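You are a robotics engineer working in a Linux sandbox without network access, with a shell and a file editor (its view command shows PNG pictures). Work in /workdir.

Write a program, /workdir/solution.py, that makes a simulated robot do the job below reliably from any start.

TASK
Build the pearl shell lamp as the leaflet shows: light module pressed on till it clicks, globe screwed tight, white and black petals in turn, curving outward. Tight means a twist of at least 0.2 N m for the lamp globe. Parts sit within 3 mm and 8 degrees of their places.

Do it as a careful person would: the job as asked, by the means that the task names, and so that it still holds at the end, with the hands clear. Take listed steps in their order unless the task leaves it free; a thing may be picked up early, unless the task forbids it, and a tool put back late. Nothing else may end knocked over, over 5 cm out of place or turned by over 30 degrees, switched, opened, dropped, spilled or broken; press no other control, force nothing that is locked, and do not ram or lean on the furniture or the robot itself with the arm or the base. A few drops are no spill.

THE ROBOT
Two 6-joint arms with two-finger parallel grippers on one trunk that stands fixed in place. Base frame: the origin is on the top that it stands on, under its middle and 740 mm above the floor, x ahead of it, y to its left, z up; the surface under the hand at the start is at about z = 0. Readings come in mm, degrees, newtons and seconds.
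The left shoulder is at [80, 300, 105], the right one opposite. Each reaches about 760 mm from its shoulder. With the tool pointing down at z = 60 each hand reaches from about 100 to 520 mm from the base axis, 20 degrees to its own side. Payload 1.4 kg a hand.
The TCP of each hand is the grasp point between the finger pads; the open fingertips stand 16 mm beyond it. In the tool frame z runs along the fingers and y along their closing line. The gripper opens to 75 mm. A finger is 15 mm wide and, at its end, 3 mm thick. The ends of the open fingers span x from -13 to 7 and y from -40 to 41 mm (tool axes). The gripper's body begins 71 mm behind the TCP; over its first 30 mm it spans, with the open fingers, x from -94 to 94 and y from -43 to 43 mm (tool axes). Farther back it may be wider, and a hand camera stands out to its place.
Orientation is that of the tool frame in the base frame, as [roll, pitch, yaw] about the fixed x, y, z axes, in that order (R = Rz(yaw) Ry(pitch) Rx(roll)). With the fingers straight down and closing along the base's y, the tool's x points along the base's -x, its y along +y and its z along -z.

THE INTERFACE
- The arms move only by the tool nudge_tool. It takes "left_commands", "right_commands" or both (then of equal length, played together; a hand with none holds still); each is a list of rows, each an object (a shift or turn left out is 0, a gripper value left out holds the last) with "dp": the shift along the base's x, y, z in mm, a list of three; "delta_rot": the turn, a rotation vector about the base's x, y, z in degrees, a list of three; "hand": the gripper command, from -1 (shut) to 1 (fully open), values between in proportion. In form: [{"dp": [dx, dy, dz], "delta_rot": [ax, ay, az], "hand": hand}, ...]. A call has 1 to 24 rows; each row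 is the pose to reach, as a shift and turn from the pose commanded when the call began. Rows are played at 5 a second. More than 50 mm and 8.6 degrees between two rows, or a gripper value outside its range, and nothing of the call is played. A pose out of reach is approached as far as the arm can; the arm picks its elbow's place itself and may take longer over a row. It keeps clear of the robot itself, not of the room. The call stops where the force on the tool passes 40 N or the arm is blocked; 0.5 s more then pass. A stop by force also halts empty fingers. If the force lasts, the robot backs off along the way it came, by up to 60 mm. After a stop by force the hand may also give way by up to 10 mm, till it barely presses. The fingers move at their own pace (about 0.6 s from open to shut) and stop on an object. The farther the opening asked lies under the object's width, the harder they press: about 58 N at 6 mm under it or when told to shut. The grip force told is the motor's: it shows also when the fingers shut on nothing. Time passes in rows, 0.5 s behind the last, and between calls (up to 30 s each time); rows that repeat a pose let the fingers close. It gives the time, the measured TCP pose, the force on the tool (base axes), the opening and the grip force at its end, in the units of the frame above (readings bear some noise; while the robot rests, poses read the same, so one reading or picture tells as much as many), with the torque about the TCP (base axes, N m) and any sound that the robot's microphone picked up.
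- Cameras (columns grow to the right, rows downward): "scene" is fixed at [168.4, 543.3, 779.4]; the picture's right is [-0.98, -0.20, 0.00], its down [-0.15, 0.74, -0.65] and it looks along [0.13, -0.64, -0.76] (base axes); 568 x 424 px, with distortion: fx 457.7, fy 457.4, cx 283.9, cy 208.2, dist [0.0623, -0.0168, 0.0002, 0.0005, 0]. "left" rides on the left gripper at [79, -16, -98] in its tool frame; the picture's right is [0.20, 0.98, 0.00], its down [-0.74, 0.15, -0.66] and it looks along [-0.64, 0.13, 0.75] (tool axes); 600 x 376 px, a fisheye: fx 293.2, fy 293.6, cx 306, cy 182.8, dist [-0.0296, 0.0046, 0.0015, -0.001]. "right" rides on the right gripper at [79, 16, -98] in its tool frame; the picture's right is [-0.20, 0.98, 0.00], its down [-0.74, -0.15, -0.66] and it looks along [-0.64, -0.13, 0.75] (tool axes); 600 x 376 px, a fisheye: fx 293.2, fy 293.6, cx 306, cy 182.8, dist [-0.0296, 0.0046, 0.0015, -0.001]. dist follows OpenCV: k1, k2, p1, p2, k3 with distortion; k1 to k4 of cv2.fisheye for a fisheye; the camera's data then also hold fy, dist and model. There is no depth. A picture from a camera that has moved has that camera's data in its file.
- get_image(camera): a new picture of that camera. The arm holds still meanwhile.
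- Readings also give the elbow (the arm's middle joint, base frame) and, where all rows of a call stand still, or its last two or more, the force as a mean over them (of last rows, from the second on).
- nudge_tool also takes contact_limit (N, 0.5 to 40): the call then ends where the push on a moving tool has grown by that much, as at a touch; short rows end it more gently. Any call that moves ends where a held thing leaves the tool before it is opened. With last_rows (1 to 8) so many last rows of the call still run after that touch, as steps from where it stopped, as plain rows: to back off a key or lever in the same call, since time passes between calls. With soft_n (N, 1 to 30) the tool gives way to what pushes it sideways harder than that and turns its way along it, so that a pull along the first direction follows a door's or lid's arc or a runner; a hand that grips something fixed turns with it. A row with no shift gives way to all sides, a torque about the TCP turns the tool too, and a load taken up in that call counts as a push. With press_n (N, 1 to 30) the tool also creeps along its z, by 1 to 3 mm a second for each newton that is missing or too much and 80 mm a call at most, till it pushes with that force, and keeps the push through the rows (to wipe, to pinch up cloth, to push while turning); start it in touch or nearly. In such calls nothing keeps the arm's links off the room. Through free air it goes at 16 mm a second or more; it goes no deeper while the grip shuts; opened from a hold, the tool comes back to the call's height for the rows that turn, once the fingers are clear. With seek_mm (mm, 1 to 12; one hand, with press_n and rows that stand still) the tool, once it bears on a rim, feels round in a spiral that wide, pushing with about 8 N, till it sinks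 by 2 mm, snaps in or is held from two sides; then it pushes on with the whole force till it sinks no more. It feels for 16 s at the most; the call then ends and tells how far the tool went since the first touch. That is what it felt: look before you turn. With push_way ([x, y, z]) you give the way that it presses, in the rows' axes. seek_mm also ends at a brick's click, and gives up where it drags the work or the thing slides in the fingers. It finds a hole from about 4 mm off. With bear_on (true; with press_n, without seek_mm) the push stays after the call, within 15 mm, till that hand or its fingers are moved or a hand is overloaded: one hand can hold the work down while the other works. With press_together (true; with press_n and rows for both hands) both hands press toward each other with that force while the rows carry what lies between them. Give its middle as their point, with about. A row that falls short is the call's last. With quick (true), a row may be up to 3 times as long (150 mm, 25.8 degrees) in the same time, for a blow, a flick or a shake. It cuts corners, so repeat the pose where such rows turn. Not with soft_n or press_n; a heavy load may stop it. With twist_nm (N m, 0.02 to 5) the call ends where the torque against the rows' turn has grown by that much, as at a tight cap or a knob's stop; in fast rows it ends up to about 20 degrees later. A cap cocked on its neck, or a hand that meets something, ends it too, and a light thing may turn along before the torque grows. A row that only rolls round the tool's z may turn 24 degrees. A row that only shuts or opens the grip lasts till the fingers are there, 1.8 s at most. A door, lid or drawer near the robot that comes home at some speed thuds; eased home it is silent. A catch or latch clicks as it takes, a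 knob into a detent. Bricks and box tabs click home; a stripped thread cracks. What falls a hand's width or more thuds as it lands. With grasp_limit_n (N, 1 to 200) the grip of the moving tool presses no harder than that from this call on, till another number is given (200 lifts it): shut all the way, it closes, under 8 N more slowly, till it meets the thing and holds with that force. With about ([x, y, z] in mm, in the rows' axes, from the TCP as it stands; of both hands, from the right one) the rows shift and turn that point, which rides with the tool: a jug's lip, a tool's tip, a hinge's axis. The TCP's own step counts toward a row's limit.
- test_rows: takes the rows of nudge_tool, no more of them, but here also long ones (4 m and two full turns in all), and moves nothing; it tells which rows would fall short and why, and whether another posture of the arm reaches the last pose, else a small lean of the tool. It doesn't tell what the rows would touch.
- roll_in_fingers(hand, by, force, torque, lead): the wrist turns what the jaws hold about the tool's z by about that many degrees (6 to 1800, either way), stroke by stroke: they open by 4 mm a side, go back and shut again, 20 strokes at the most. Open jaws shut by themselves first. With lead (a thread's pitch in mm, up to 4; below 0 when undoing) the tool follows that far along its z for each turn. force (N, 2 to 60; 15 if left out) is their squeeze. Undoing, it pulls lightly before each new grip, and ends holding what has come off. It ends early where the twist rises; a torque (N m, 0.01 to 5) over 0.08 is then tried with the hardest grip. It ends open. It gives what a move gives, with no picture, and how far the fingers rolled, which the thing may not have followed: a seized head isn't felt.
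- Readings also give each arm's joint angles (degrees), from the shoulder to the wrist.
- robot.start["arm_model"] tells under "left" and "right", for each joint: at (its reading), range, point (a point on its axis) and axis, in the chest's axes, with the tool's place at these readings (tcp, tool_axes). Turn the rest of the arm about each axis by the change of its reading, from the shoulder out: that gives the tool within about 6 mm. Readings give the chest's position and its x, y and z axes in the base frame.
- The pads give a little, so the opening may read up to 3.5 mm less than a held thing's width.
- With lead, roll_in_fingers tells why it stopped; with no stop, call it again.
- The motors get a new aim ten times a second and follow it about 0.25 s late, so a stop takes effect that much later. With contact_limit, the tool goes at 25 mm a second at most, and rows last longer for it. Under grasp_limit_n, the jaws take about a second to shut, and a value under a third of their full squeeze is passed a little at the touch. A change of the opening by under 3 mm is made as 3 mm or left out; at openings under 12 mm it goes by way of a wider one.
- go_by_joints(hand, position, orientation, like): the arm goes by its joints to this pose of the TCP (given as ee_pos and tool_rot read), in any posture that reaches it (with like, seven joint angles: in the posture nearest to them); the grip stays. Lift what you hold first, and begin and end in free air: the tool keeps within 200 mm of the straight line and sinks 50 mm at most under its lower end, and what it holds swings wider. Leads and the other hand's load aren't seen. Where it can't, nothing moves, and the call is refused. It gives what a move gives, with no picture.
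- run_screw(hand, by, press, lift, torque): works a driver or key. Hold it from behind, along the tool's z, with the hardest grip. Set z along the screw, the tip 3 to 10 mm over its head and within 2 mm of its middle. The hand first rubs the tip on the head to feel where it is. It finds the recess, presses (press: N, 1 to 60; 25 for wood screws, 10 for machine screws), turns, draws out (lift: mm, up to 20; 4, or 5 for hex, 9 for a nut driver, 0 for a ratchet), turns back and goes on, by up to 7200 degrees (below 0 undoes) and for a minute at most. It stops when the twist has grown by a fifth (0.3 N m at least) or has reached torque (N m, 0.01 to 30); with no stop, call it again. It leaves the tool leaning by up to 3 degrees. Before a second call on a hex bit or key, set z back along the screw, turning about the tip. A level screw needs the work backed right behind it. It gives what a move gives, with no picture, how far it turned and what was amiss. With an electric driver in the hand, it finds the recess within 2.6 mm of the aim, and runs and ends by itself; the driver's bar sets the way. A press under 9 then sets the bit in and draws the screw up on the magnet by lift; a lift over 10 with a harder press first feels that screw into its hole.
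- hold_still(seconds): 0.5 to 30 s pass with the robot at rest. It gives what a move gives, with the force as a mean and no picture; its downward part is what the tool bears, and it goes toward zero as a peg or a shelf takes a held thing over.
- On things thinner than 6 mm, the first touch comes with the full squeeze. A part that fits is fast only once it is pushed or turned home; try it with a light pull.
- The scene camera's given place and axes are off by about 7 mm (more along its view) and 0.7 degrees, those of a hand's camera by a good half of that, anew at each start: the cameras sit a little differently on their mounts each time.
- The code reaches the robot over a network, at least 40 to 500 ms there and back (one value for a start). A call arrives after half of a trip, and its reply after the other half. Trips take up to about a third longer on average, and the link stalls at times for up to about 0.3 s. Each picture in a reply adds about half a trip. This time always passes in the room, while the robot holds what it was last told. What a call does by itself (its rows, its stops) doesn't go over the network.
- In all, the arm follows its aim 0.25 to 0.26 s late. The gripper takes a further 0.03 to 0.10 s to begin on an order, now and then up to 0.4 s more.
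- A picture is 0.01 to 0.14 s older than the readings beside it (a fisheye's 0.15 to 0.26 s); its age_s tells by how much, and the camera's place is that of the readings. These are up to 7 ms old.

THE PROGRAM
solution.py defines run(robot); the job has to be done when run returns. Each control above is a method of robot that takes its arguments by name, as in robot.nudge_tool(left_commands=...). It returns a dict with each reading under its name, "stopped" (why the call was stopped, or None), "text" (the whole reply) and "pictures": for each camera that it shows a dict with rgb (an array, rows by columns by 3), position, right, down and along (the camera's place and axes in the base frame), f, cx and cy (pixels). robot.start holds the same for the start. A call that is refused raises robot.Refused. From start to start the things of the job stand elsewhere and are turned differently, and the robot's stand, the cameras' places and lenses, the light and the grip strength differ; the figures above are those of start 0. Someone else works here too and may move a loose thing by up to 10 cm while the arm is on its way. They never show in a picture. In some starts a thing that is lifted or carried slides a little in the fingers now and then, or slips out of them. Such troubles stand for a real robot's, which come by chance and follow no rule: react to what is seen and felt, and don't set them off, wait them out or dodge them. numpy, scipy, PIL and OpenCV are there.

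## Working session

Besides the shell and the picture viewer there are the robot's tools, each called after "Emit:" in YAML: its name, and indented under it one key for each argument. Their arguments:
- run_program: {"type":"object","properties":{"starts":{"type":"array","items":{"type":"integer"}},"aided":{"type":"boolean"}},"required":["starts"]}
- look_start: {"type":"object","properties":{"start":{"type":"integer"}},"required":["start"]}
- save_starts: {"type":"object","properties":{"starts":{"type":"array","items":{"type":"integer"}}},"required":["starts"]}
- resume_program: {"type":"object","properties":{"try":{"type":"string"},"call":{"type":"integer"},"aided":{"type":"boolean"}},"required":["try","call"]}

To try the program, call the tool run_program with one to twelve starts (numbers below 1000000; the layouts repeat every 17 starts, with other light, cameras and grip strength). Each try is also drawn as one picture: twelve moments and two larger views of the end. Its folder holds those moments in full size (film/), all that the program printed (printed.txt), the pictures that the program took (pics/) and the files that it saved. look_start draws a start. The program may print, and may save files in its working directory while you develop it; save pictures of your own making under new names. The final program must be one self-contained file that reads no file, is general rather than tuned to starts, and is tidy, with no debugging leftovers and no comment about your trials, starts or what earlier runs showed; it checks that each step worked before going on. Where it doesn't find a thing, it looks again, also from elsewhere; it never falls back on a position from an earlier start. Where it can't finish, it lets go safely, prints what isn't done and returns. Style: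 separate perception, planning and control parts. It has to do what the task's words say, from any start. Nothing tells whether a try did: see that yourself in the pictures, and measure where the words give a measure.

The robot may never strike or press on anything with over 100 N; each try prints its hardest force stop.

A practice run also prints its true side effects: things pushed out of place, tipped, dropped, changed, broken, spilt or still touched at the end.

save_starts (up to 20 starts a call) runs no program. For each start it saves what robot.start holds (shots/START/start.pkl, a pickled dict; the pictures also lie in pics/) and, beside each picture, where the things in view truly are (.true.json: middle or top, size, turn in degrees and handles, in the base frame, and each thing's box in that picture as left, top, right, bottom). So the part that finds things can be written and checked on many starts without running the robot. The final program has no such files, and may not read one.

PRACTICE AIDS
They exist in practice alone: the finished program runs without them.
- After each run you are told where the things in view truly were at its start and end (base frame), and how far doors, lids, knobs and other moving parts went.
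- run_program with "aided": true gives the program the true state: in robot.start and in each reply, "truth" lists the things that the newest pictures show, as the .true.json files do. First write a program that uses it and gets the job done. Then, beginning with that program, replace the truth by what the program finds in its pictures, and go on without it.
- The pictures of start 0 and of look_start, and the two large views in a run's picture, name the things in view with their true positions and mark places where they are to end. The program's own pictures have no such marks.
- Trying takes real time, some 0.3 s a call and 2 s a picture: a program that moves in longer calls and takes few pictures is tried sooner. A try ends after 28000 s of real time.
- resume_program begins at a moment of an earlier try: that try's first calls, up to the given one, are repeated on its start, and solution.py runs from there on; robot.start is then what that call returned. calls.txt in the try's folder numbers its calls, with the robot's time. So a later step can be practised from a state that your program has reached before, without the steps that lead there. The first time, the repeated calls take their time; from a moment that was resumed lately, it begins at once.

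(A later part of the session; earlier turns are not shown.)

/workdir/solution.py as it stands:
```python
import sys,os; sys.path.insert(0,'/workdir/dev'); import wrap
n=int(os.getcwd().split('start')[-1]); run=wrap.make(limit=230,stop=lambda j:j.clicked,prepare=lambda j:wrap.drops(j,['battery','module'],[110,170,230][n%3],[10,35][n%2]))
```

```bash
cd /workdir; cat src/15_shapes.py; cat dev/wrap.py
```

```text
def thinned(points, cell):
    return points[np.unique(np.round(points / cell), axis=0, return_index=True)[1]]


class Shape:
    """A closed surface lofted through rings of points, with a material for each band."""

    def __init__(self, rings, materials, spacing=3.0):
        rings = np.asarray(rings, float)
        caps = [np.broadcast_to(ring.mean(0), ring.shape)[None] for ring in (rings[0], rings[-1])]
        grid = np.concatenate([caps[0], rings, caps[1]])
        a, b = grid[:-1], np.roll(grid[:-1], -1, 1)
        d, c = grid[1:], np.roll(grid[1:], -1, 1)
        bands, around = a.shape[:2]
        self.points = rings.reshape(-1, 3)
        self.middle = (self.points.min(0) + self.points.max(0)) / 2
        self.radius = norm(self.points - self.middle, axis=1).max()
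        self.quads = np.stack([a, b, c, d], 2).reshape(-1, 4, 3)
        self.centres = self.quads.mean(1)
        self.normals = unit(np.cross(c - a, d - b)).reshape(-1, 3)
        self.materials = np.repeat(materials, around)
        face = np.arange(bands * around).reshape(bands, around)
        edges = [(a[1:-1], d[1:-1], face[1:-1], np.roll(face, 1, 1)[1:-1]), (a[1:], b[1:], face[1:], face[:-1])]
        start, end, one, other = (np.concatenate([e[k].reshape((-1,) + e[k].shape[2:]) for e in edges])
                                  for k in range(4))
        counts = np.maximum(np.round(norm(end - start, axis=1) / spacing), 1).astype(int)
        edge = np.repeat(np.arange(len(counts)), counts)
        along = np.concatenate([(np.arange(n) + 0.5) / n for n in counts])[:, None]
        self.edge_points = start[edge] + along * (end - start)[edge]
        self.edge_steps = (end - start)[edge] / counts[edge, None]
        self.edge_faces = np.stack([one[edge], other[edge]], 1)

    @cached_property
    def skin(self):
        """Points all over the surface, about 3 mm apart."""
        points = []
        for a, b, c, d in self.quads:
            u, v = (np.linspace(0, 1, int(max(norm(p - q), norm(r - s)) / 2.5) + 2)
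                    for p, q, r, s in ((a, b, c, d), (a, d, b, c)))
            u, v = (grid.reshape(-1, 1) for grid in np.meshgrid(u, v))
            points.append((a * (1 - u) + b * u) * (1 - v) + (d * (1 - u) + c * u) * v)
        return thinned(np.concatenate(points), 3.0)

    def facing(self, eye):
        return np.sum(self.normals * (eye - self.centres), 1) > 0

    def hides(self, eye, points):
        """Which points lie behind this shape when seen from the eye (all in its own frame)."""
        front = self.facing(eye)
        corners = self.quads[front] - eye
        rays = points - eye
        within = np.ones((len(points), len(corners)), bool)
        for k in range(4):
            within &= rays @ np.cross(corners[:, k], corners[:, (k + 1) % 4]).T <= 0
        depth = np.sum(self.normals[front] * (self.centres[front] - eye), 1)
        return (within & ((rays - 1.5 * unit(rays)) @ self.normals[front].T < depth)).any(1)

    def outline(self, eye):
        """The visible points on the silhouette and on the borders between materials.

        Gives the points, the steps along the edge, the way out of the material, and the material.
        """
        faces = self.edge_faces
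        front = self.facing(eye)[faces]
        border = front.all(1) & (self.materials[faces[:, 0]] != self.materials[faces[:, 1]])
        chosen = (front[:, 0] != front[:, 1]) | border
        faces, front, border = faces[chosen], front[chosen], border[chosen]
        first = np.where(border, self.materials[faces[:, 0]] < self.materials[faces[:, 1]], front[:, 0])
        inner, outer = np.where(first, faces.T, faces.T[::-1])
        points, steps = self.edge_points[chosen], self.edge_steps[chosen]
        away = np.where(border[:, None], self.centres[outer] - self.centres[inner],
                        self.normals[inner] + self.normals[outer])
        outward = unit(np.cross(steps, points - eye))
        outward *= np.sign(np.sum(outward * away, 1))[:, None]
        seen = ~self.hides(eye, points + 0.3 * outward) & (self.materials[inner] != TABLE)
        return points[seen], steps[seen], outward[seen], self.materials[inner][seen]


BRASS, BLUE, ORANGE, CREAM, WHITE, PEARL, TEAL, WOOD, DARK, TABLE = range(10)


def turned_shape(profile, materials, around=32, spacing=3.0):
    """A body of revolution about z from (radius, height) pairs."""
    angles = np.arange(around) * 2 * np.pi / around
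    return Shape([np.c_[r * np.cos(angles), r * np.sin(angles), np.full(around, z)] for r, z in profile],
                 materials, spacing)


def oblong(x0, x1, y0, y1, z):
    return [(x0, y0, z), (x1, y0, z), (x1, y1, z), (x0, y1, z)]



PETAL_SECTIONS = np.array([  # height above the tab's end, half width, offset toward the hollow side
    [16.2, 8.2, 0.1], [22.3, 11.0, 0.2], [28.3, 13.6, 0.4], [34.4, 15.9, 1.1], [40.4, 17.8, 2.1],
    [46.4, 19.2, 3.4], [52.6, 20.2, 5.0], [59.0, 20.8, 6.9], [65.3, 20.9, 9.3], [71.6, 20.3, 12.2],
    [77.9, 18.5, 15.4], [84.4, 15.7, 19.1], [90.3, 11.5, 23.3], [93.3, 8.7, 25.8], [95.7, 5.8, 27.6],
    [98.1, 1.6, 29.4]])
FINGER_SECTIONS = np.array([  # tool z; x of back and front; y of inner back, inner front, outer front, outer back
    [-65.0, -98.0, 6.5, 3.0, -1.0, 27.0, 14.0], [-40.0, -58.0, 6.2, 3.4, -0.8, 19.3, 10.0],
    [-10.7, -29.0, 5.7, 0.9, 1.1, 7.7, 6.0], [4.7, -17.3, 5.8, 0.6, -0.2, 5.1, 4.0],
    [16.0, -5.4, 5.7, 0.3, 0.3, 3.0, 3.0]])


def petal_shape(material):
    """z runs from the end of the brass tab to the tip, y points to the hollow side."""
    def ring(z, half, y, edge, middle):
        return [(-half, y - edge, z), (0, y - middle, z), (half, y - edge, z),
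                (half, y + edge, z), (0, y + middle, z), (-half, y + edge, z)]

    tab = [ring(z, 7.7, 0, 2.4, 2.4) for z in (0, 15.8)]
    blade = [ring(z, half, y, 0.3, min(1.7, half / 2)) for z, half, y in PETAL_SECTIONS]
    return Shape(tab + blade, [BRASS] * 2 + [material] * (len(blade) + 1))


def finger_shapes(gap):
    rings = np.array([[(back, a, z), (front, b, z), (front, c, z), (back, d, z)]
                      for z, back, front, a, b, c, d in FINGER_SECTIONS]) + [0, gap / 2, 0]
    return [Shape(r, [DARK] * 6) for r in (rings, rings[:, ::-1] * [1, -1, 1])]


BASE_TOP, SOCKET_TOP, SLOT_RING, TAB_DEPTH = 40.0, 62.0, 60.0, 14.0
LIGHT_RING, LIGHT_HEIGHT = 9.9, 24.5
SHAPES = {
    "base": turned_shape([(85.8, 0), (85.8, 18), (79.4, 18), (79.4, 39.4), (27, 40), (27, 43.5), (20.6, 43.5),
                          (20.6, 61)],
                         [DARK] * 3 + [ORANGE] * 2 + [BRASS] * 4, around=48, spacing=6.0),
    "battery": turned_shape([(13.9, z) for z in (0, 32.5, 36.5, 40)], [BLUE, BLUE, WHITE, BLUE, BLUE]),
    "module": turned_shape([(18.5, 0), (18.5, 24)], [TABLE, TABLE, WHITE]),
    "globe": turned_shape([(24.5, 0), (24.5, 14), (27.8, 20), (29.2, 26), (29.2, 54), (26, 62), (21.7, 70), (16, 75),
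                           (1, 78)], [BRASS] * 2 + [CREAM] * 8),
    "white petal": petal_shape(PEARL),
    "black petal": petal_shape(TEAL),
    "rack": Shape([oblong(-110, 110, -20, 20, z) for z in (0, 18)], [WOOD] * 3, spacing=5.0),
}
"""dev harness: traces the job, stores checkpoints and views; solution.py = 'from wrap import *'"""
import sys,pickle,time,contextlib,traceback,os,re,glob,copy,json
sys.path.insert(0,'/workdir/dev')
import lamp
from lamp import *
NAME={'lamp base':'base','lamp battery':'battery','light module':'module','lamp globe':'globe','white shell petal':'white petal','black shell petal':'black petal'}
class Log:
    def __init__(s,robot,n=0): s.r=robot; s.start=robot.start; s.Refused=robot.Refused; s.n=n; s.log=[]; s.t=0; s.last=robot.start; s.pic=0; s.truth=robot.start.get('truth',[])
    def __getattr__(s,name):
        f=getattr(s.r,name)
        def g(**k):
            r=f(**k); s.n+=1; s.t=r.get('time_s',s.t); s.truth=r.get('truth') or s.truth
            lite={a:b for a,b in r.items() if a not in('pictures',)}
            if name=='get_image':
                s.pic+=1; p=r['pictures'][k['camera']]; lite['pic']={a:b for a,b in p.items() if a!='rgb'}; os.makedirs('v',exist_ok=True); cv2.imwrite(f'v/{s.n}.png',p['rgb'][...,::-1]); s.lastpic=s.n
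            else: s.last=r
            if r.get('heard'): print(f'   [{s.n}] heard',r['heard'])
            s.log.append((s.n,name,k,lite)); return r
        return g
R=None; EV=[]
def f1(x): return np.array2string(np.asarray(x,float),precision=1,suppress_small=True,max_line_width=200).replace('  ',' ').replace('  ',' ')
def near(kind,p):
    T=[t for t in R.truth if NAME.get(t['name'])==kind]
    if not T: return None
    t=min(T,key=lambda t:norm(np.array(t['centre'])-p)); return t
def cen(kind,pose): return apply(pose,[0,13.5,49] if is_petal(kind) else [0,0,{'base':31,'battery':20,'module':12,'globe':39}[kind]])
def tr(kind,pose):
    c=cen(kind,pose); t=near(kind,c)
    return '' if t is None else f"truth {t['centre']} tilt {t['tilt']} err {f1(c-t['centre'])} dtilt {angle_between(pose[:3,2],UP)-t['tilt']:.1f}"
def hook(owner,name,after=None,before=None):
    f=getattr(owner,name)
    def g(*a,**k):
        c=before(*a,**k) if before else None
        r=f(*a,**k)
        if after: after(r,c,*a,**k)
        return r
    setattr(owner,name,g)
def say(*a): print(f'[{R.n} {R.t:.0f}s]',*a,flush=True)
def strip(job):
    j=copy.copy(job); j.__dict__.pop("stages",None); j.hands={h:copy.copy(x) for h,x in job.hands.items()}
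    for x in j.hands.values(): x.robot=None
    return j
Camera.__getstate__=lambda s:{**s.__dict__,'grid':None,'field':None}
def _set(s,d): s.__dict__.update(d); s.grid=s.rays(np.stack(np.meshgrid(np.arange(600),np.arange(376)),-1)).astype(np.float32); s.field=((s.grid[...,2]>.56)&(np.arange(376)<290)[:,None]).astype(np.uint8)*255
Camera.__setstate__=_set
LAST=[]
def install():
    def ck(job,action):
        os.makedirs('ck',exist_ok=True); pickle.dump(strip(job),open(f'ck/{R.n}.pkl','wb'))
        if R.n>LIMIT[0] or STOP[0](job): raise SystemExit
    hook(Job,'advance',before=ck)
    hook(Job,'survey',after=lambda r,c,j:say('survey: base',f1(j.world.base.pose[:2,3]),'missing',j.world.missing()))
    hook(Job,'search',before=lambda j,k:say('search',k,f1(j.last_seen)),after=lambda r,c,j,k:say('  found',f1(j.world.things[-1].middle),'ev %.2f'%j.world.things[-1].evidence,tr(k,j.world.things[-1].pose)))
    hook(lamp,'base_turn',after=lambda r,c,w:say('base turn',r,'yaw %.1f'%heading(w.base.pose[:,0])))
    hook(Job,'pick',before=lambda j,t,s:say('PICK',t.kind,s.side,f'cost {s.cost:.1f} w {s.grasp.width} open {s.grasp.opening} gc {s.grasp.cost:.1f} at',f1(t.middle),'down',f1(angle_between(s.tool[:3,2],-UP))))
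    hook(Job,'hand_over',before=lambda j,h,s:say('PASS',f'cost {s.cost:.1f}',f1(s.pose[:3,3])))
    hook(Job,'lay',before=lambda j,s:say('LAY',s.side,f'cost {s.cost:.1f}',f1(s.pose[:3,3])))
    hook(Job,'fit',before=lambda j,s:say('FIT',s.side,f'cost {s.cost:.1f}',f1(s.pose[:3,3]),'down',f1(angle_between(s.tool[:3,2],-UP))))
    hook(Job,'press_module',before=lambda j:say('PRESS'),after=lambda r,c,j:say('  clicked',j.clicked))
    hook(Job,'screw_globe',before=lambda j:say('SCREW'),after=lambda r,c,j:say('  tight',j.tight))
    hook(Job,'take',before=lambda j,h,k,g,p:say('  take',tr(k,p)),after=lambda r,c,j,h,k,g,p:say('  gap',h.gap,'slip',f1(unscrew(r.pose@g.tool))))
    hook(World,'sight_lamp',after=lambda r,c,w,v:say('  lamp',r is not None,'slots',LAST[-1].marks,'seen %.2f m %.2f'%(LAST[-1].seen,LAST[-1].match),tr('base',r) if r is not None else ''))
    hook(World,'sight_fitted',after=lambda r,c,w,v,t:say('  fitted',t.kind,r is not None and f1(unscrew(r)),'seen %.2f m %.2f'%(LAST[-1].seen,LAST[-1].match),tr(t.kind,t.pose)))
    hook(lamp,'vantage',after=lambda r,c,room,tool,*a:say('  vantage',f1(difference(r,tool)[:3])) if norm(difference(r,tool))>1 else 0)
    def sg(r,c,view,shape,expected,doubt,others=(),wobble=None):
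        LAST.append(r); del LAST[:-9]
    hook(lamp,'sight',after=sg)
    def rf0(l,view,camera,*a): LAST.clear(); return copy.copy(l)
    def rf(r,c,l,view,camera,others=(),wobble=(.3,.1)):
        b=max(LAST,key=lambda f:f.quality); EV.append(dict(k='load',n=R.lastpic,before=c,after=copy.copy(l),camera=camera,others=others,wobble=wobble,side=view.arm.side,gap=view.gap))
        say('  load','own' if not others else 'other',r,len(LAST),'seen %.2f q %.2f'%(b.seen,b.quality),'step',f1(unscrew(inv(c.pose)@l.pose)),'sd',f1(np.sqrt(np.diag(l.doubt))),tr(l.kind,view.pose@inv(camera)@l.pose))
    hook(Load,'refine',after=rf,before=rf0)
    def ws(r,c,w,view,thing,doubt,**k):
        if R.n>45: EV.append(dict(k='thing',n=getattr(view,'n',0),kind=thing.kind,before=inv(view.pose)@thing.pose,after=r.pose,doubt=doubt,side=view.arm.side,gap=view.gap,seen=r.seen,match=r.match,slots=r.marks))
    hook(World,'sight',after=ws)
    hook(Hand,'picture',after=lambda r,c,h:setattr(r,'n',R.n))
    def ins0(hand,load,mouth,entry,*a):
        P=[]; g=hand.glide
        def gl(*a,**k): g(*a,**k); P.append((inv(mouth)@hand.tool@load.pose)[:3,3])
        hand.glide=gl; return P
    def ins(r,P,hand,*a): del hand.glide; say('  insert',f1(r),' '.join(f1(p) for p in P),R.last[hand.side+'_ft_force'])
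    hook(lamp,'turn_stroke',after=lambda r,c,h,s,f,split=1:say('  stroke',len(s),'tilt %.0f'%angle_between(s[0][:3,2],-UP),f1(r),'twist',[x[3].get(h.side+'_moment') for x in R.log[-4:] if 'twist_nm' in x[2]],[x[3].get('stopped') for x in R.log[-4:] if 'twist_nm' in x[2]]))
    hook(lamp,'insert',after=ins,before=ins0)
    hook(Job,'fit_petal',before=lambda j,s:(say('FITP',s.side,f'cost {s.cost:.1f}',f1(s.pose[:3,3]),'az %.0f'%heading(s.pose[:,1]),'down',f1(angle_between(s.tool[:3,2],-UP))),G.update(step=s,toured=False,mouth=s.pose@shift(z=14),hand=j.hands[s.side])))
    hook(lamp,'watch_posts',after=lambda r,c,*a:G.update(posts=r))
    def fo(r,c,l,view,camera,others):
        b=max(LAST,key=lambda f:f.quality); h=G['hand']; M=inv(G['mouth'])@h.tool; d=(M@camera)[:3,3]
        EV.append(dict(k='load',n=view.n,before=c,after=copy.copy(l),camera=camera,others=others,side=view.arm.side,gap=view.gap,M=M,follow=True,tag=G.get('tag')))
        eye='%.0f/%.0f/%.0f'%(wrapped(heading(d)-90),90-angle_between(d,UP),norm(d)); new=norm(d-G.get('d',0))>5; G['d']=d; i1=lambda x:','.join('%.0f'%v for v in x); d1=lambda x:','.join('%.1f'%v for v in x)
        say('' if r else 'MISS','m%.0f'%(100*b.match),'h%d'%len(LAST) if len(LAST)>1 else '','eye '+eye+' s%.2f'%b.seen if new else '',G.pop('cmd',''),'at',d1((M@l.pose)[:3,3]),'r',i1(unscrew(M@l.pose)[3:]),'st',d1(((M@l.pose)-(M@c.pose))[:3,3]),'Fz %.0f'%R.last[h.side+'_ft_force'][2],'err'+tr(l.kind,h.tool@l.pose).split('err')[-1] if new else '')
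    hook(Load,'follow',after=fo,before=lambda l,*a:(LAST.clear(),copy.copy(l))[1])
    def gl0(h,tool,pace=15.,hold=3,push=None):
        w=G.get('watch')
        if w is not None and h is w.holder: G['cmd']='go '+','.join('%.1f'%v for v in (inv(w.mouth)@tool@w.held.pose)[:3,3])
    hook(Hand,'glide',before=gl0)
    hook(Watch,'raise_by',before=lambda w,h:say('  raise %.1f'%h))
    hook(lamp,'plant',before=lambda h,w,e:G.update(watch=w),after=lambda r,c,*a:(say('  planted',f1(r)),G.pop('watch')))
G={}
LIMIT=[10**9]; STOP=[lambda job:False]
def make(resume=None,limit=10**9,stop=None,prepare=None):
    LIMIT[0]=limit
    if stop: STOP[0]=stop
    def run(robot):
        global R
        R=Log(robot); install(); job=None; t0=time.process_time()
        with open('out.txt','w') as f, contextlib.redirect_stdout(f):
            try:
                if resume:
                    job=pickle.load(open(f'/workdir/runs/{resume[0]}/ck/{resume[1]}.pkl','rb')); R.n=resume[1]
                    for h in job.hands.values(): h.robot=R; h.__dict__.pop('glide',None)
                else: job=Job(R)
                G['job']=job
                if prepare: prepare(job)
                job.run()
            except SystemExit: say('stopped by harness')
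            except BaseException: traceback.print_exc(file=f)
            finally:
                say('END cpu %.0f'%(time.process_time()-t0)); pickle.dump(dict(log=R.log,ev=EV,arms=job.world.arms),open('log.pkl','wb'))
        L=open('out.txt').read().splitlines(); print(sum('Trying' in l for l in L),'troubles;',' | '.join(L[-2:])[-200:])
    return run
def petals_only(job,skip_white=False):
    job.survey(); W=job.world; b=W.base.pose
    for k,z in(('battery',40),('module',62),('globe',44)): W.things.append(Thing(k,b@shift(z=z),seat=shift(z=z)))
    job.heard.append('snap'); job.tight=True; job.base_ready=True
    if skip_white:
        st=job.stages; job.stages=lambda:[s for s in st() if 'white' not in s[0]]
def drops(job,kinds,height=110,tilt=25):
    """provokes one drop for each of these kinds after the pick"""
    todo=list(kinds); f=Job.carry_on
    def g(j,side,load):
        if load.kind not in todo: return f(j,side,load)
        todo.remove(load.kind); h=j.hands[side]
        for t in (tilt,-tilt,0):
            goal=shift(z=height-h.tool[2,3])@h.tool@turn('y',t)
            if joint_margin(h.arm.joints_for(goal))>3: j.reach(side,goal); break
        h.open(OPEN); h.rest(8); h.picture(); t=near(load.kind,h.tool[:3,3]); say('DROP',load.kind,f1(h.tool[:3,3]),t and (t['centre'],t['tilt']))
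        raise Trouble('dropped')
    Job.carry_on=g
```

```bash
cd /workdir; cat src/20_vision.py
```

```text
# ======================================================================================
# PERCEPTION: colours, outlines, the arms' true poses and where the things are
# ======================================================================================

SWATCHES = np.array([  # material; log brightness, red/green and blue/green beside the table's; their spreads
    (BRASS, 0.15, 0.120, -0.420, 0.20, 0.030, 0.090), (BRASS, -0.31, 0.195, -0.700, 0.30, 0.032, 0.140),
    (BRASS, -0.73, 0.273, -0.945, 0.20, 0.040, 0.140), (BRASS, -1.35, 0.520, -1.020, 0.24, 0.110, 0.230),
    (BLUE, -0.23, -0.177, 0.309, 0.30, 0.051, 0.060), (BLUE, -0.51, -0.343, 0.476, 0.32, 0.058, 0.050),
    (BLUE, -0.57, -0.519, 0.589, 0.30, 0.066, 0.040),
    (ORANGE, 0.13, 0.151, -0.048, 0.17, 0.041, 0.048), (ORANGE, -0.10, 0.245, -0.187, 0.17, 0.025, 0.050),
    (ORANGE, -0.28, 0.305, -0.353, 0.20, 0.022, 0.065), (ORANGE, -0.45, 0.356, -0.546, 0.22, 0.024, 0.070),
    (CREAM, 0.34, 0.009, -0.090, 0.14, 0.011, 0.023), (CREAM, 0.08, 0.037, -0.138, 0.22, 0.015, 0.027),
    (WHITE, 0.43, -0.030, 0.040, 0.12, 0.012, 0.024), (WHITE, 0.40, -0.012, -0.010, 0.11, 0.014, 0.035),
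    (PEARL, 0.53, -0.074, 0.103, 0.13, 0.020, 0.016), (PEARL, 0.27, -0.062, 0.066, 0.16, 0.028, 0.022),
    (PEARL, 0.00, -0.060, 0.065, 0.16, 0.022, 0.022),
    (TEAL, -0.42, -0.135, 0.116, 0.22, 0.041, 0.053), (TEAL, -0.88, -0.240, 0.110, 0.20, 0.046, 0.040),
    (TEAL, -0.95, -0.150, 0.190, 0.17, 0.044, 0.040), (TEAL, -1.05, -0.357, 0.048, 0.18, 0.079, 0.040),
    (WOOD, 0.19, 0.099, -0.231, 0.15, 0.012, 0.022), (WOOD, 0.07, 0.082, -0.189, 0.30, 0.012, 0.021),
    (WOOD, -0.39, 0.126, -0.281, 0.20, 0.016, 0.036),
    (DARK, -0.85, -0.044, 0.093, 0.25, 0.024, 0.032), (DARK, -1.20, -0.011, 0.052, 0.28, 0.032, 0.040),
    (TABLE, 0.00, 0.000, 0.000, 0.10, 0.010, 0.014), (TABLE, -0.25, 0.005, -0.008, 0.22, 0.016, 0.022)],
    np.float32)
STRANGE_COLOUR = 1.0  # the likelihood of a colour that belongs to no known material


def beliefs(colours, favoured=None):
    """For each colour, the chance of each material; a favoured one gets the benefit of the doubt."""
    mean, weight = SWATCHES[:, 1:4], SWATCHES[:, 4:] ** -2
    flat = colours.reshape(-1, 3)
    distance = flat ** 2 @ weight.T - 2 * flat @ (mean * weight).T + np.sum(mean ** 2 * weight, 1)
    tail = 1 / (1 + distance / 12) ** 2
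    member = (SWATCHES[:, :1] == np.arange(TABLE + 1)) * np.sqrt(weight.prod(1))[:, None].astype(np.float32)
    likelihood = (tail * tail * tail * tail @ member).reshape(colours.shape[:-1] + (-1,))
    if favoured is not None:
        likelihood *= 1 + 4 * (favoured[..., None] == np.arange(TABLE + 1))
    return likelihood / (likelihood.sum(-1, keepdims=True) + STRANGE_COLOUR)


def log_colours(rgb):
    red, green, blue = np.moveaxis(np.log(rgb.astype(np.float32) + 8), -1, 0)
    return np.stack([(red + green + blue) / 3, red - green, blue - green], -1)


def sample(image, pixels):
    pixels = pixels.astype(np.float32)
    return cv2.remap(image, pixels[..., 0], pixels[..., 1], cv2.INTER_LINEAR)


def picture_pose(picture):
    axes = np.array([picture["right"], picture["down"], picture["along"]]).T
    return make_pose(picture["position"], Rotation.from_matrix(axes).as_matrix())


def read_pose(reply, side):
    rotation = Rotation.from_euler("xyz", reply[side + "_tool_rot"], degrees=True)
    return make_pose(reply[side + "_ee_pos"], rotation.as_matrix())


class Camera:
    """A hand's fisheye camera: its lens, its useful field, and the table's colour as it shows it."""

    def __init__(self, picture):
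        self.focal = np.array([picture["f"], picture["fy"]])
        self.centre = np.array([picture["cx"], picture["cy"]])
        self.bend = np.r_[np.asarray(picture["dist"])[::-1], 1]
        self.table_colour = np.array([4.68, 0.065, -0.09], np.float32)
        rows, columns = picture["rgb"].shape[:2]
        self.grid = self.rays(np.stack(np.meshgrid(np.arange(columns), np.arange(rows)), -1)).astype(np.float32)
        self.field = ((self.grid[..., 2] > 0.56) & (np.arange(rows) < 290)[:, None]).astype(np.uint8) * 255

    def project(self, points):
        radius = np.maximum(norm(points[..., :2], axis=-1, keepdims=True), 1e-9)
        angle = np.minimum(np.arctan2(radius, points[..., 2:]), 1.5)
        return self.centre + self.focal * points[..., :2] / radius * angle * np.polyval(self.bend, angle ** 2)

    def rays(self, pixels):
        flat = (pixels - self.centre) / self.focal
        angle = bent = np.maximum(norm(flat, axis=-1, keepdims=True), 1e-9)
        for _ in range(5):
            angle = bent / np.polyval(self.bend, angle ** 2)
        return np.concatenate([flat / bent * np.sin(angle), np.cos(angle)], -1)


class ArmModel:
    """Where a hand and its camera truly are for given joint readings.

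    The unknowns are six joint offsets, a shift of the arm, the sag of three joints and the camera's mount.
    """

    EXPECTED = np.r_[0, -0.1, -0.45, 0, 0, 0, 2.3, 0, 3.5, 0.85, 0.75, 0.1, 0, 0, 0, -0.3, 0.1, 0]
    SPREAD = np.r_[0.5, 0.4, 0.5, 2.5, 1.8, 3.5, 1.8, 1.5, 1.5, 0.25, 0.35, 0.3, 4, 4, 4, 0.3, 0.3, 0.3]
    MOUNT = np.array([78.5, -16.3, -97.7])

    def __init__(self, side, start):
        self.side, self.sign = side, SIDES[side]
        self.camera = Camera(start["pictures"][side])
        self.told_mount = inv(read_pose(start, side)) @ picture_pose(start["pictures"][side])
        self.start_joints = inverse_kinematics(self.sign, read_pose(start, side))
        self.values = self.EXPECTED.copy()

    @property
    def mount(self):
        return make_pose(self.MOUNT * [1, self.sign, 1], self.told_mount[:3, :3]) @ screw(self.values[12:])

    def errors(self, joints):
        """True joint angles minus their readings."""
        lean, forearm, hand = (np.radians(np.sum(joints[..., 1:k], -1)) for k in (2, 3, 4))
        wrist = np.sin(hand)
        elbow = 0.7 * np.sin(forearm - 0.24) + 0.3 * wrist
        shoulder = 0.6 * (np.sin(lean) + elbow)
        sag = np.stack([shoulder, elbow, wrist], -1) * self.values[9:12]
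        return self.values[:6] + np.concatenate([0 * sag[..., :1], sag, 0 * sag[..., :2]], -1)

    @property
    def origin(self):
        """The arm's shift; where the arm starts, its readings put the tool about right."""
        read, true = link_poses(self.sign, self.start_joints + [0 * self.values[:6], self.values[:6]])[-1][:, :3, 3]
        return shift(*(self.values[6:9] + read - true))

    def links(self, joints):
        origin = self.origin
        return [origin @ pose for pose in link_poses(self.sign, joints + self.errors(joints))]

    def tool(self, joints):
        return self.links(joints)[-1]

    def joints_for(self, tool):
        joints = inverse_kinematics(self.sign, inv(self.origin) @ tool)
        return joints - self.errors(joints - self.errors(joints))


class View:
    """One picture of a hand's camera."""

    def __init__(self, arm, picture, gap):
        self.arm, self.camera, self.gap = arm, arm.camera, gap
        self.rgb = cv2.GaussianBlur(np.ascontiguousarray(picture["rgb"]), (0, 0), 0.7)
        self.joints = inverse_kinematics(arm.sign, picture_pose(picture) @ inv(arm.told_mount))
        self.free = self.camera.field.copy()

    @property
    def pose(self):
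        return self.arm.tool(self.joints) @ self.arm.mount

    def mask_fingers(self):
        between = np.linspace(0, 1, 5)[:, None, None]
        cover = np.zeros_like(self.free)
        for finger in finger_shapes(self.gap):
            rings = apply(inv(self.arm.mount), finger.points).reshape(-1, 4, 3)
            for upper, lower in zip(rings, rings[1:]):
                pixels = self.camera.project(upper + between * (lower - upper)).reshape(-1, 2)
                cv2.fillConvexPoly(cover, cv2.convexHull(np.round(pixels).astype(np.int32)), 255)
        self.free[cv2.dilate(cover, np.ones((5, 5), np.uint8)) > 0] = 0

    def even_light(self):
        """Takes out shade and bright patches, going by the table around each place."""
        colours = self.colours(self.rgb[2::4, 2::4])
        table = (norm(colours[..., 1:], axis=2) < 0.035) & (abs(colours[..., 0] + 0.15) < 0.45)
        table = (table & (self.free[2::4, 2::4] > 0)).astype(np.float32)
        shade = cv2.GaussianBlur(table * colours[..., 0], (0, 0), 7) / (cv2.GaussianBlur(table, (0, 0), 7) + 0.05)
        gain = np.exp(-cv2.resize(shade, self.rgb.shape[1::-1]))[..., None]
        self.rgb = np.clip((self.rgb + np.float32(8)) * gain - 7.5, 0, 255).astype(np.uint8)

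    def colours(self, rgb):
        return log_colours(rgb) - self.camera.table_colour

    def on_plane(self, rays, height):
        """Where rays of this camera meet a level plane; far away for those that don't."""
        pose = self.pose
        rays = rays @ pose[:3, :3].T
        return pose[:3, 3] + rays * (height - pose[2, 3]) / np.minimum(rays[..., 2:], -1e-3)

    def shows(self, points):
        """Which of these points, given in the camera's frame, are in the picture and clear of the hand."""
        return sample(self.free, self.camera.project(points)[None])[0] == 255

    @cached_property
    def slots(self):
        """The rays to dark marks on an orange ground."""
        red = self.rgb[..., 0].astype(np.float32)
        ground = cv2.morphologyEx(red, cv2.MORPH_CLOSE, np.ones((19, 19), np.uint8))
        count, labels, boxes, _ = cv2.connectedComponentsWithStats((red < 0.6 * ground).astype(np.uint8))
        marks = []
        for label, (left, top, width, height, area) in enumerate(boxes):
            window = np.s_[top - 4:top + height + 4, left - 4:left + width + 4]
            if not 8 <= area <= 900 or min(left, top) < 4 or self.free[window].min() == 0:
                continue
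            near, gap, far = (cv2.dilate((labels[window] == label).astype(np.uint8), np.ones((k, k), np.uint8)) > 0
                              for k in (3, 5, 7))
            around = self.colours(self.rgb[window][far & ~gap])
            if np.mean(beliefs(around)[:, ORANGE] > 0.3) < 0.75:
                continue
            light, dark = np.median(red[window][far & ~gap]), np.percentile(red[window][labels[window] == label], 40)
            weight = np.clip(((light - red[window]) / max(light - dark, 1) - 0.2) / 0.6, 0, 1) * near
            rows, columns = np.indices(weight.shape)
            marks.append(np.array([np.sum(weight * columns), np.sum(weight * rows)]) / weight.sum()
                         + [left - 4, top - 4])
        return self.camera.rays(np.reshape(marks, (-1, 2)))

    @cached_property
    def lights(self):
        """The rays to small yellow marks."""
        _, red, blue = np.moveaxis(self.colours(self.rgb), -1, 0)
        yellow = (blue < -0.4) & (red < 0.05 - 0.2 * blue) & (self.free > 0)
        _, _, boxes, centres = cv2.connectedComponentsWithStats(yellow.astype(np.uint8))
        return self.camera.rays(centres[(boxes[:, 4] > 6) & (boxes[:, 4] < 200)])


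def learn_table_colour(views):
    """Sets the colour that a camera's pictures are compared with."""
    colours = []
    for view in views:
        x, y, _ = np.moveaxis(view.on_plane(view.camera.grid[::4, ::4], 0), -1, 0)
        table = (view.free[::4, ::4] > 0) & (x > 80) & (x < 470) & (abs(y) < 500)
        colours.append(log_colours(view.rgb[::4, ::4][table]))
    colours, camera = np.concatenate(colours), views[0].camera
    for width in (0.2, 0.07):
        alike = norm((colours - camera.table_colour) * [0.2, 1, 1], axis=1) < width
        if alike.any():
            camera.table_colour = np.median(colours[alike], 0)


# ---- fitting a shape's outline in one picture ----

def covariance(spreads, frame):
    """The covariance of a thing's pose, from spreads along and about the axes of a frame within the thing."""
    rotation = frame[:3, :3]
    lever = np.cross(frame[:3, 3], rotation.T).T * np.pi / 180
    carry = np.block([[rotation, lever], [np.zeros((3, 3)), rotation]]) * spreads
    return carry @ carry.T


def find_edges(view, pixels, normals, materials, reach):
    """How far along each normal its material ends, and how clear that is (0 to 1).

    Petals mirror what is around them, so a white one also ends where it gets warmer, a black one where it gets lighter.
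    """
    offsets = np.arange(-np.ceil(reach) - 3.5, np.ceil(reach) + 3.6, 0.5)
    track = pixels[:, None] + offsets[:, None] * normals[:, None]
    colours = view.colours(sample(view.rgb, track))
    belief = np.take_along_axis(beliefs(colours, materials[:, None]), materials[:, None, None], 2)[..., 0]
    bright, warm = colours[..., 0], colours[..., 1] - colours[..., 2]
    shiny = (np.clip(1 - warm / 0.55, 0, 1) * (bright > -0.9) * (materials[:, None] == PEARL)
             + np.clip(np.minimum(-0.7 - 2.5 * bright, 3 - 3 * warm), 0, 1) * (materials[:, None] == TEAL))
    total = np.cumsum(np.pad([belief, shiny], ((0, 0), (0, 0), (1, 0))), 2)
    mean = (total[..., 5:] - total[..., :-5]) / 5
    drop = np.maximum(mean[..., :-8] - mean[..., 8:], 0).max(0)
    change = (colours[:, 8:-4] - colours[:, 4:-8]) * [1, 2, 2]
    contrast = norm(change * np.exp(colours[:, 6:-6, :1]), axis=2)
    free = cv2.erode(sample(view.free, track), np.ones((1, 7), np.uint8))[:, 6:-6] == 255
    offsets = offsets[6:-6]
    best = 1 + np.argmax((drop * np.sqrt(contrast) * free * np.exp(-0.5 * (offsets / reach) ** 2))[:, 1:-1], 1)
    rows = np.arange(len(best))
    before, peak, after = (np.sqrt(drop[rows, best + k]) * contrast[rows, best + k] for k in (-1, 0, 1))
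    fine = np.clip(0.25 * (before - after) / np.minimum(before - 2 * peak + after, -1e-6), -0.4, 0.4)
    return offsets[best] + fine, np.clip(2.5 * drop[rows, best] - 0.4, 0, 1) * free[rows, best]


@dataclass(eq=False)
class Sighting:
    """What one picture tells of a thing's pose in the camera's frame."""

    arm: ArmModel
    joints: np.ndarray
    pose: np.ndarray
    weights: np.ndarray = field(default_factory=lambda: np.zeros((6, 6)))
    offset: np.ndarray = field(default_factory=lambda: np.zeros(6))
    seen: float = 0.0  # the share of the outline that is in view
    match: float = 0.0  # the share of that which was found
    marks: int = 0  # how many of the base's slots or of the module's lights were found

    @property
    def quality(self):
        return max(self.match * min(self.seen / 0.25, 1), min(self.marks / 5, 1))

    @property
    def good(self):
        return self.quality > 0.5


def outline_terms(view, shape, pose, reach, others):
    """Points of the outline, the ways out of it, how far out the edges were found, and how clearly."""
    points, steps, outward, materials = shape.outline(inv(pose)[:3, 3])
    if len(points) < 8:
        return None
    visible = view.shows(apply(pose, points))
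    for other, other_pose in others:
        visible &= ~other.hides(inv(other_pose)[:3, 3], apply(inv(other_pose) @ pose, points))
    if visible.sum() < 8:
        return None
    points, steps, outward, materials = points[visible], steps[visible], outward[visible], materials[visible]
    placed = apply(pose, points)
    pixels = view.camera.project(placed)
    normals = unit(view.camera.project(apply(pose, points + 0.1 * outward)) - pixels)
    offsets, clarity = find_edges(view, pixels, normals, materials, reach)
    found = view.camera.rays(pixels + offsets[:, None] * normals) @ pose[:3, :3]
    misses = view.camera.focal[0] * np.sum(outward * (found - unit(placed) @ pose[:3, :3]), 1)
    lengths = norm(view.camera.project(apply(pose, points + steps)) - pixels, axis=1)
    return points, outward, misses, clarity, np.minimum(lengths / 5, 1), visible.mean()


def slot_terms(view, pose, reach):
    """The same for the middles of the base's slots, with two ways for each."""
    points = apply(turn("z", np.arange(6) * 60.0), [[SLOT_RING, 0, BASE_TOP]])[:, 0]
    rays, found = unit(points - inv(pose)[:3, 3]), view.slots @ pose[:3, :3]
    terms = []
    for point, ray in zip(points, rays):
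        misses = view.camera.focal[0] * (found - ray)
        if len(found) and norm(misses, axis=1).min() < reach:
            across = unit(np.cross(ray, UP))
            terms += [np.r_[point, way, way @ misses[norm(misses, axis=1).argmin()]]
                      for way in (across, np.cross(ray, across))]
    terms = np.reshape(terms, (-1, 7))
    return terms[:, :3], terms[:, 3:6], terms[:, 6]


def light_terms(view, pose, reach):
    """The same for the ring of lights on the module's top, with one way for each."""
    eye, found = inv(pose)[:3, 3], view.lights @ pose[:3, :3]
    outward = unit((eye + found * (LIGHT_HEIGHT - eye[2]) / np.minimum(found[:, 2:], -0.1)) * [1, 1, 0])
    points = LIGHT_RING * outward + LIGHT_HEIGHT * UP
    ways, misses = unit(np.cross(np.cross(UP, outward), points - eye)), found - unit(points - eye)
    near = (view.camera.focal[0] * norm(misses, axis=1) < reach) & (found[:, 2] < -0.1)
    return points[near], ways[near], view.camera.focal[0] * np.sum(ways * misses, 1)[near]


MARK_TERMS = {SHAPES["base"]: slot_terms, SHAPES["module"]: light_terms}


def sight(view, shape, expected, doubt, others=(), wobble=(0.4, 0.12)):
    """Fits a shape near its expected pose in the camera's frame; doubt is that pose's covariance."""
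    sighting = Sighting(view.arm, view.joints, expected)
    focal, eye = view.camera.focal[0], inv(expected)
    moves = np.c_[np.tile(np.eye(3), (2, 1)), np.cross(shape.points[[0, -1], None], np.eye(3)).reshape(6, 3) / 57.3]
    spread = np.sqrt(np.max(np.sum(moves @ doubt * moves, 1)))
    reach = np.clip(1.5 * spread * focal / norm(shape.middle - eye[:3, 3]), 3, 16)
    prior = inv(doubt)
    for reach in [r for r in reach * 0.65 ** np.arange(5) if r > 2.8] + [2.5, 2.5]:
        pose = sighting.pose
        terms = outline_terms(view, shape, pose, reach, others)
        if terms is None:
            return Sighting(view.arm, view.joints, expected)
        points, ways, misses, clarity, share, sighting.seen = terms
        sighting.match = np.average((clarity > 0.3) & (abs(misses) < 1.5), weights=share + 1e-6)
        weights, swell = clarity * share / 0.7 ** 2, np.ones(len(points))
        if shape in MARK_TERMS:
            more = MARK_TERMS[shape](view, pose, reach + 1.5)
            points, ways, misses = (np.concatenate(pair) for pair in zip((points, ways, misses), more))
            sighting.marks = len(np.unique(more[0], axis=0))
            weights = np.r_[weights / (1 + min(sighting.marks, 5)), np.full(len(more[0]), 25.0)]
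            swell = np.r_[swell, 0 * more[2]]
        scale = focal / norm(apply(pose, points), axis=1)[:, None]
        slopes = np.c_[ways * scale, np.cross(points, ways) * scale * np.pi / 180, swell]
        pull = np.r_[prior @ unscrew(inv(pose) @ expected), 0]
        stiffness = block_diag(prior, 1 / 0.45 ** 2)
        step = np.zeros(7)
        for width in (reach, reach / 2, reach / 3):
            weighted = slopes.T * weights / (1 + ((misses - slopes @ step) / width) ** 2) ** 2
            step = np.linalg.solve(weighted @ slopes + stiffness, weighted @ misses + pull)
        sighting.pose = pose @ screw(step[:6])
    information, slope = weighted @ slopes, weighted @ (misses - slopes[:, :6] @ step[:6])
    share = information[:6, 6] / (information[6, 6] + stiffness[6, 6])
    information, slope = information[:6, :6] - np.outer(share, information[6, :6]), slope[:6] - share * slope[6]
    blur = inv(np.eye(6) + information @ covariance(np.repeat(wobble, 3), eye))
    values, axes = np.linalg.eigh((blur @ information + (blur @ information).T) / 2)
    roots = np.sqrt(np.maximum(values, 1e-6))
    sighting.weights, sighting.offset = (axes * roots).T, axes.T @ blur @ slope / roots * (values > 1e-6)
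    return sighting
```

```bash
cd /workdir; for s in 141 147 140; do echo == $s; grep -n -A8 "DROP module" runs/051_start$s/out.txt | cut -c1-170; ls runs/051_start$s/v | sort -n | tail -6 | tr '\n' ' '; done
```

```text
== 141
32:[136 242s] DROP module [133.1 57.7 109.6] ([156.0, -39.0, 12.0], 180)
33-Trying again: dropped.
34-[138 245s] search module [133.1 57.7 109.5]
35-Traceback (most recent call last):
36-  File "/workdir/dev/wrap.py", line 114, in run
37-    job.run()
38-    ~~~~~~~^^
39-  File "/workdir/dev/lamp.py", line 2528, in run
40-    self.advance(left[0][1])
136.png 141.png 144.png 147.png 151.png 154.png == 147
31:[131 246s] DROP module [426.2 304.4 108.5] ([449.0, 402.0, 12.0], 180)
32-Trying again: dropped.
33-[133 249s] search module [426.2 304.4 108.5]
34-Traceback (most recent call last):
35-  File "/workdir/dev/wrap.py", line 114, in run
36-    job.run()
37-    ~~~~~~~^^
38-  File "/workdir/dev/lamp.py", line 2528, in run
39-    self.advance(left[0][1])
126.png 131.png 136.png 139.png 143.png 148.png == 140
32:[131 251s] DROP module [ 423.5 -250.2 230.4] ([671.0, -242.0, 18.0], 90)
33-Trying again: dropped.
34-[133 255s] search module [ 423.5 -250.2 230.5]
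35-Traceback (most recent call last):
36-  File "/workdir/dev/wrap.py", line 114, in run
37-    job.run()
38-    ~~~~~~~^^
39-  File "/workdir/dev/lamp.py", line 2528, in run
40-    self.advance(left[0][1])
114.png 119.png 121.png 126.png 131.png 136.png 
```

```bash
cd /workdir; cat dev/sheet.py; export OMP_NUM_THREADS=1; python dev/sheet.py view/a.png 3 0.9 1 runs/051_start141/v/{136,141,144}.png runs/051_start147/v/{131,136,139}.png runs/051_start140/v/{131,136}.png
```

```text
import sys,cv2,numpy as np,glob,os
# sheet.py out cols scale rot files...
out,cols,sc,rot=sys.argv[1],int(sys.argv[2]),float(sys.argv[3]),int(sys.argv[4])
ims=[]
for f in sys.argv[5:]:
    im=cv2.imread(f)
    if rot and 'scene' not in f: im=im[::-1,::-1].copy()
    im=cv2.resize(im,None,fx=sc,fy=sc,interpolation=cv2.INTER_CUBIC if sc>1 else cv2.INTER_AREA)
    cv2.putText(im,os.path.basename(f)[:-4],(5,18),0,0.55,(0,255,255),1,cv2.LINE_AA)
    ims.append(im)
H=max(i.shape[0] for i in ims);W=max(i.shape[1] for i in ims)
ims=[cv2.copyMakeBorder(i,0,H-i.shape[0],0,W-i.shape[1],0) for i in ims]
while len(ims)%cols: ims.append(ims[0]*0)
cv2.imwrite(out,np.vstack([np.hstack(ims[k:k+cols]) for k in range(0,len(ims),cols)]))
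```

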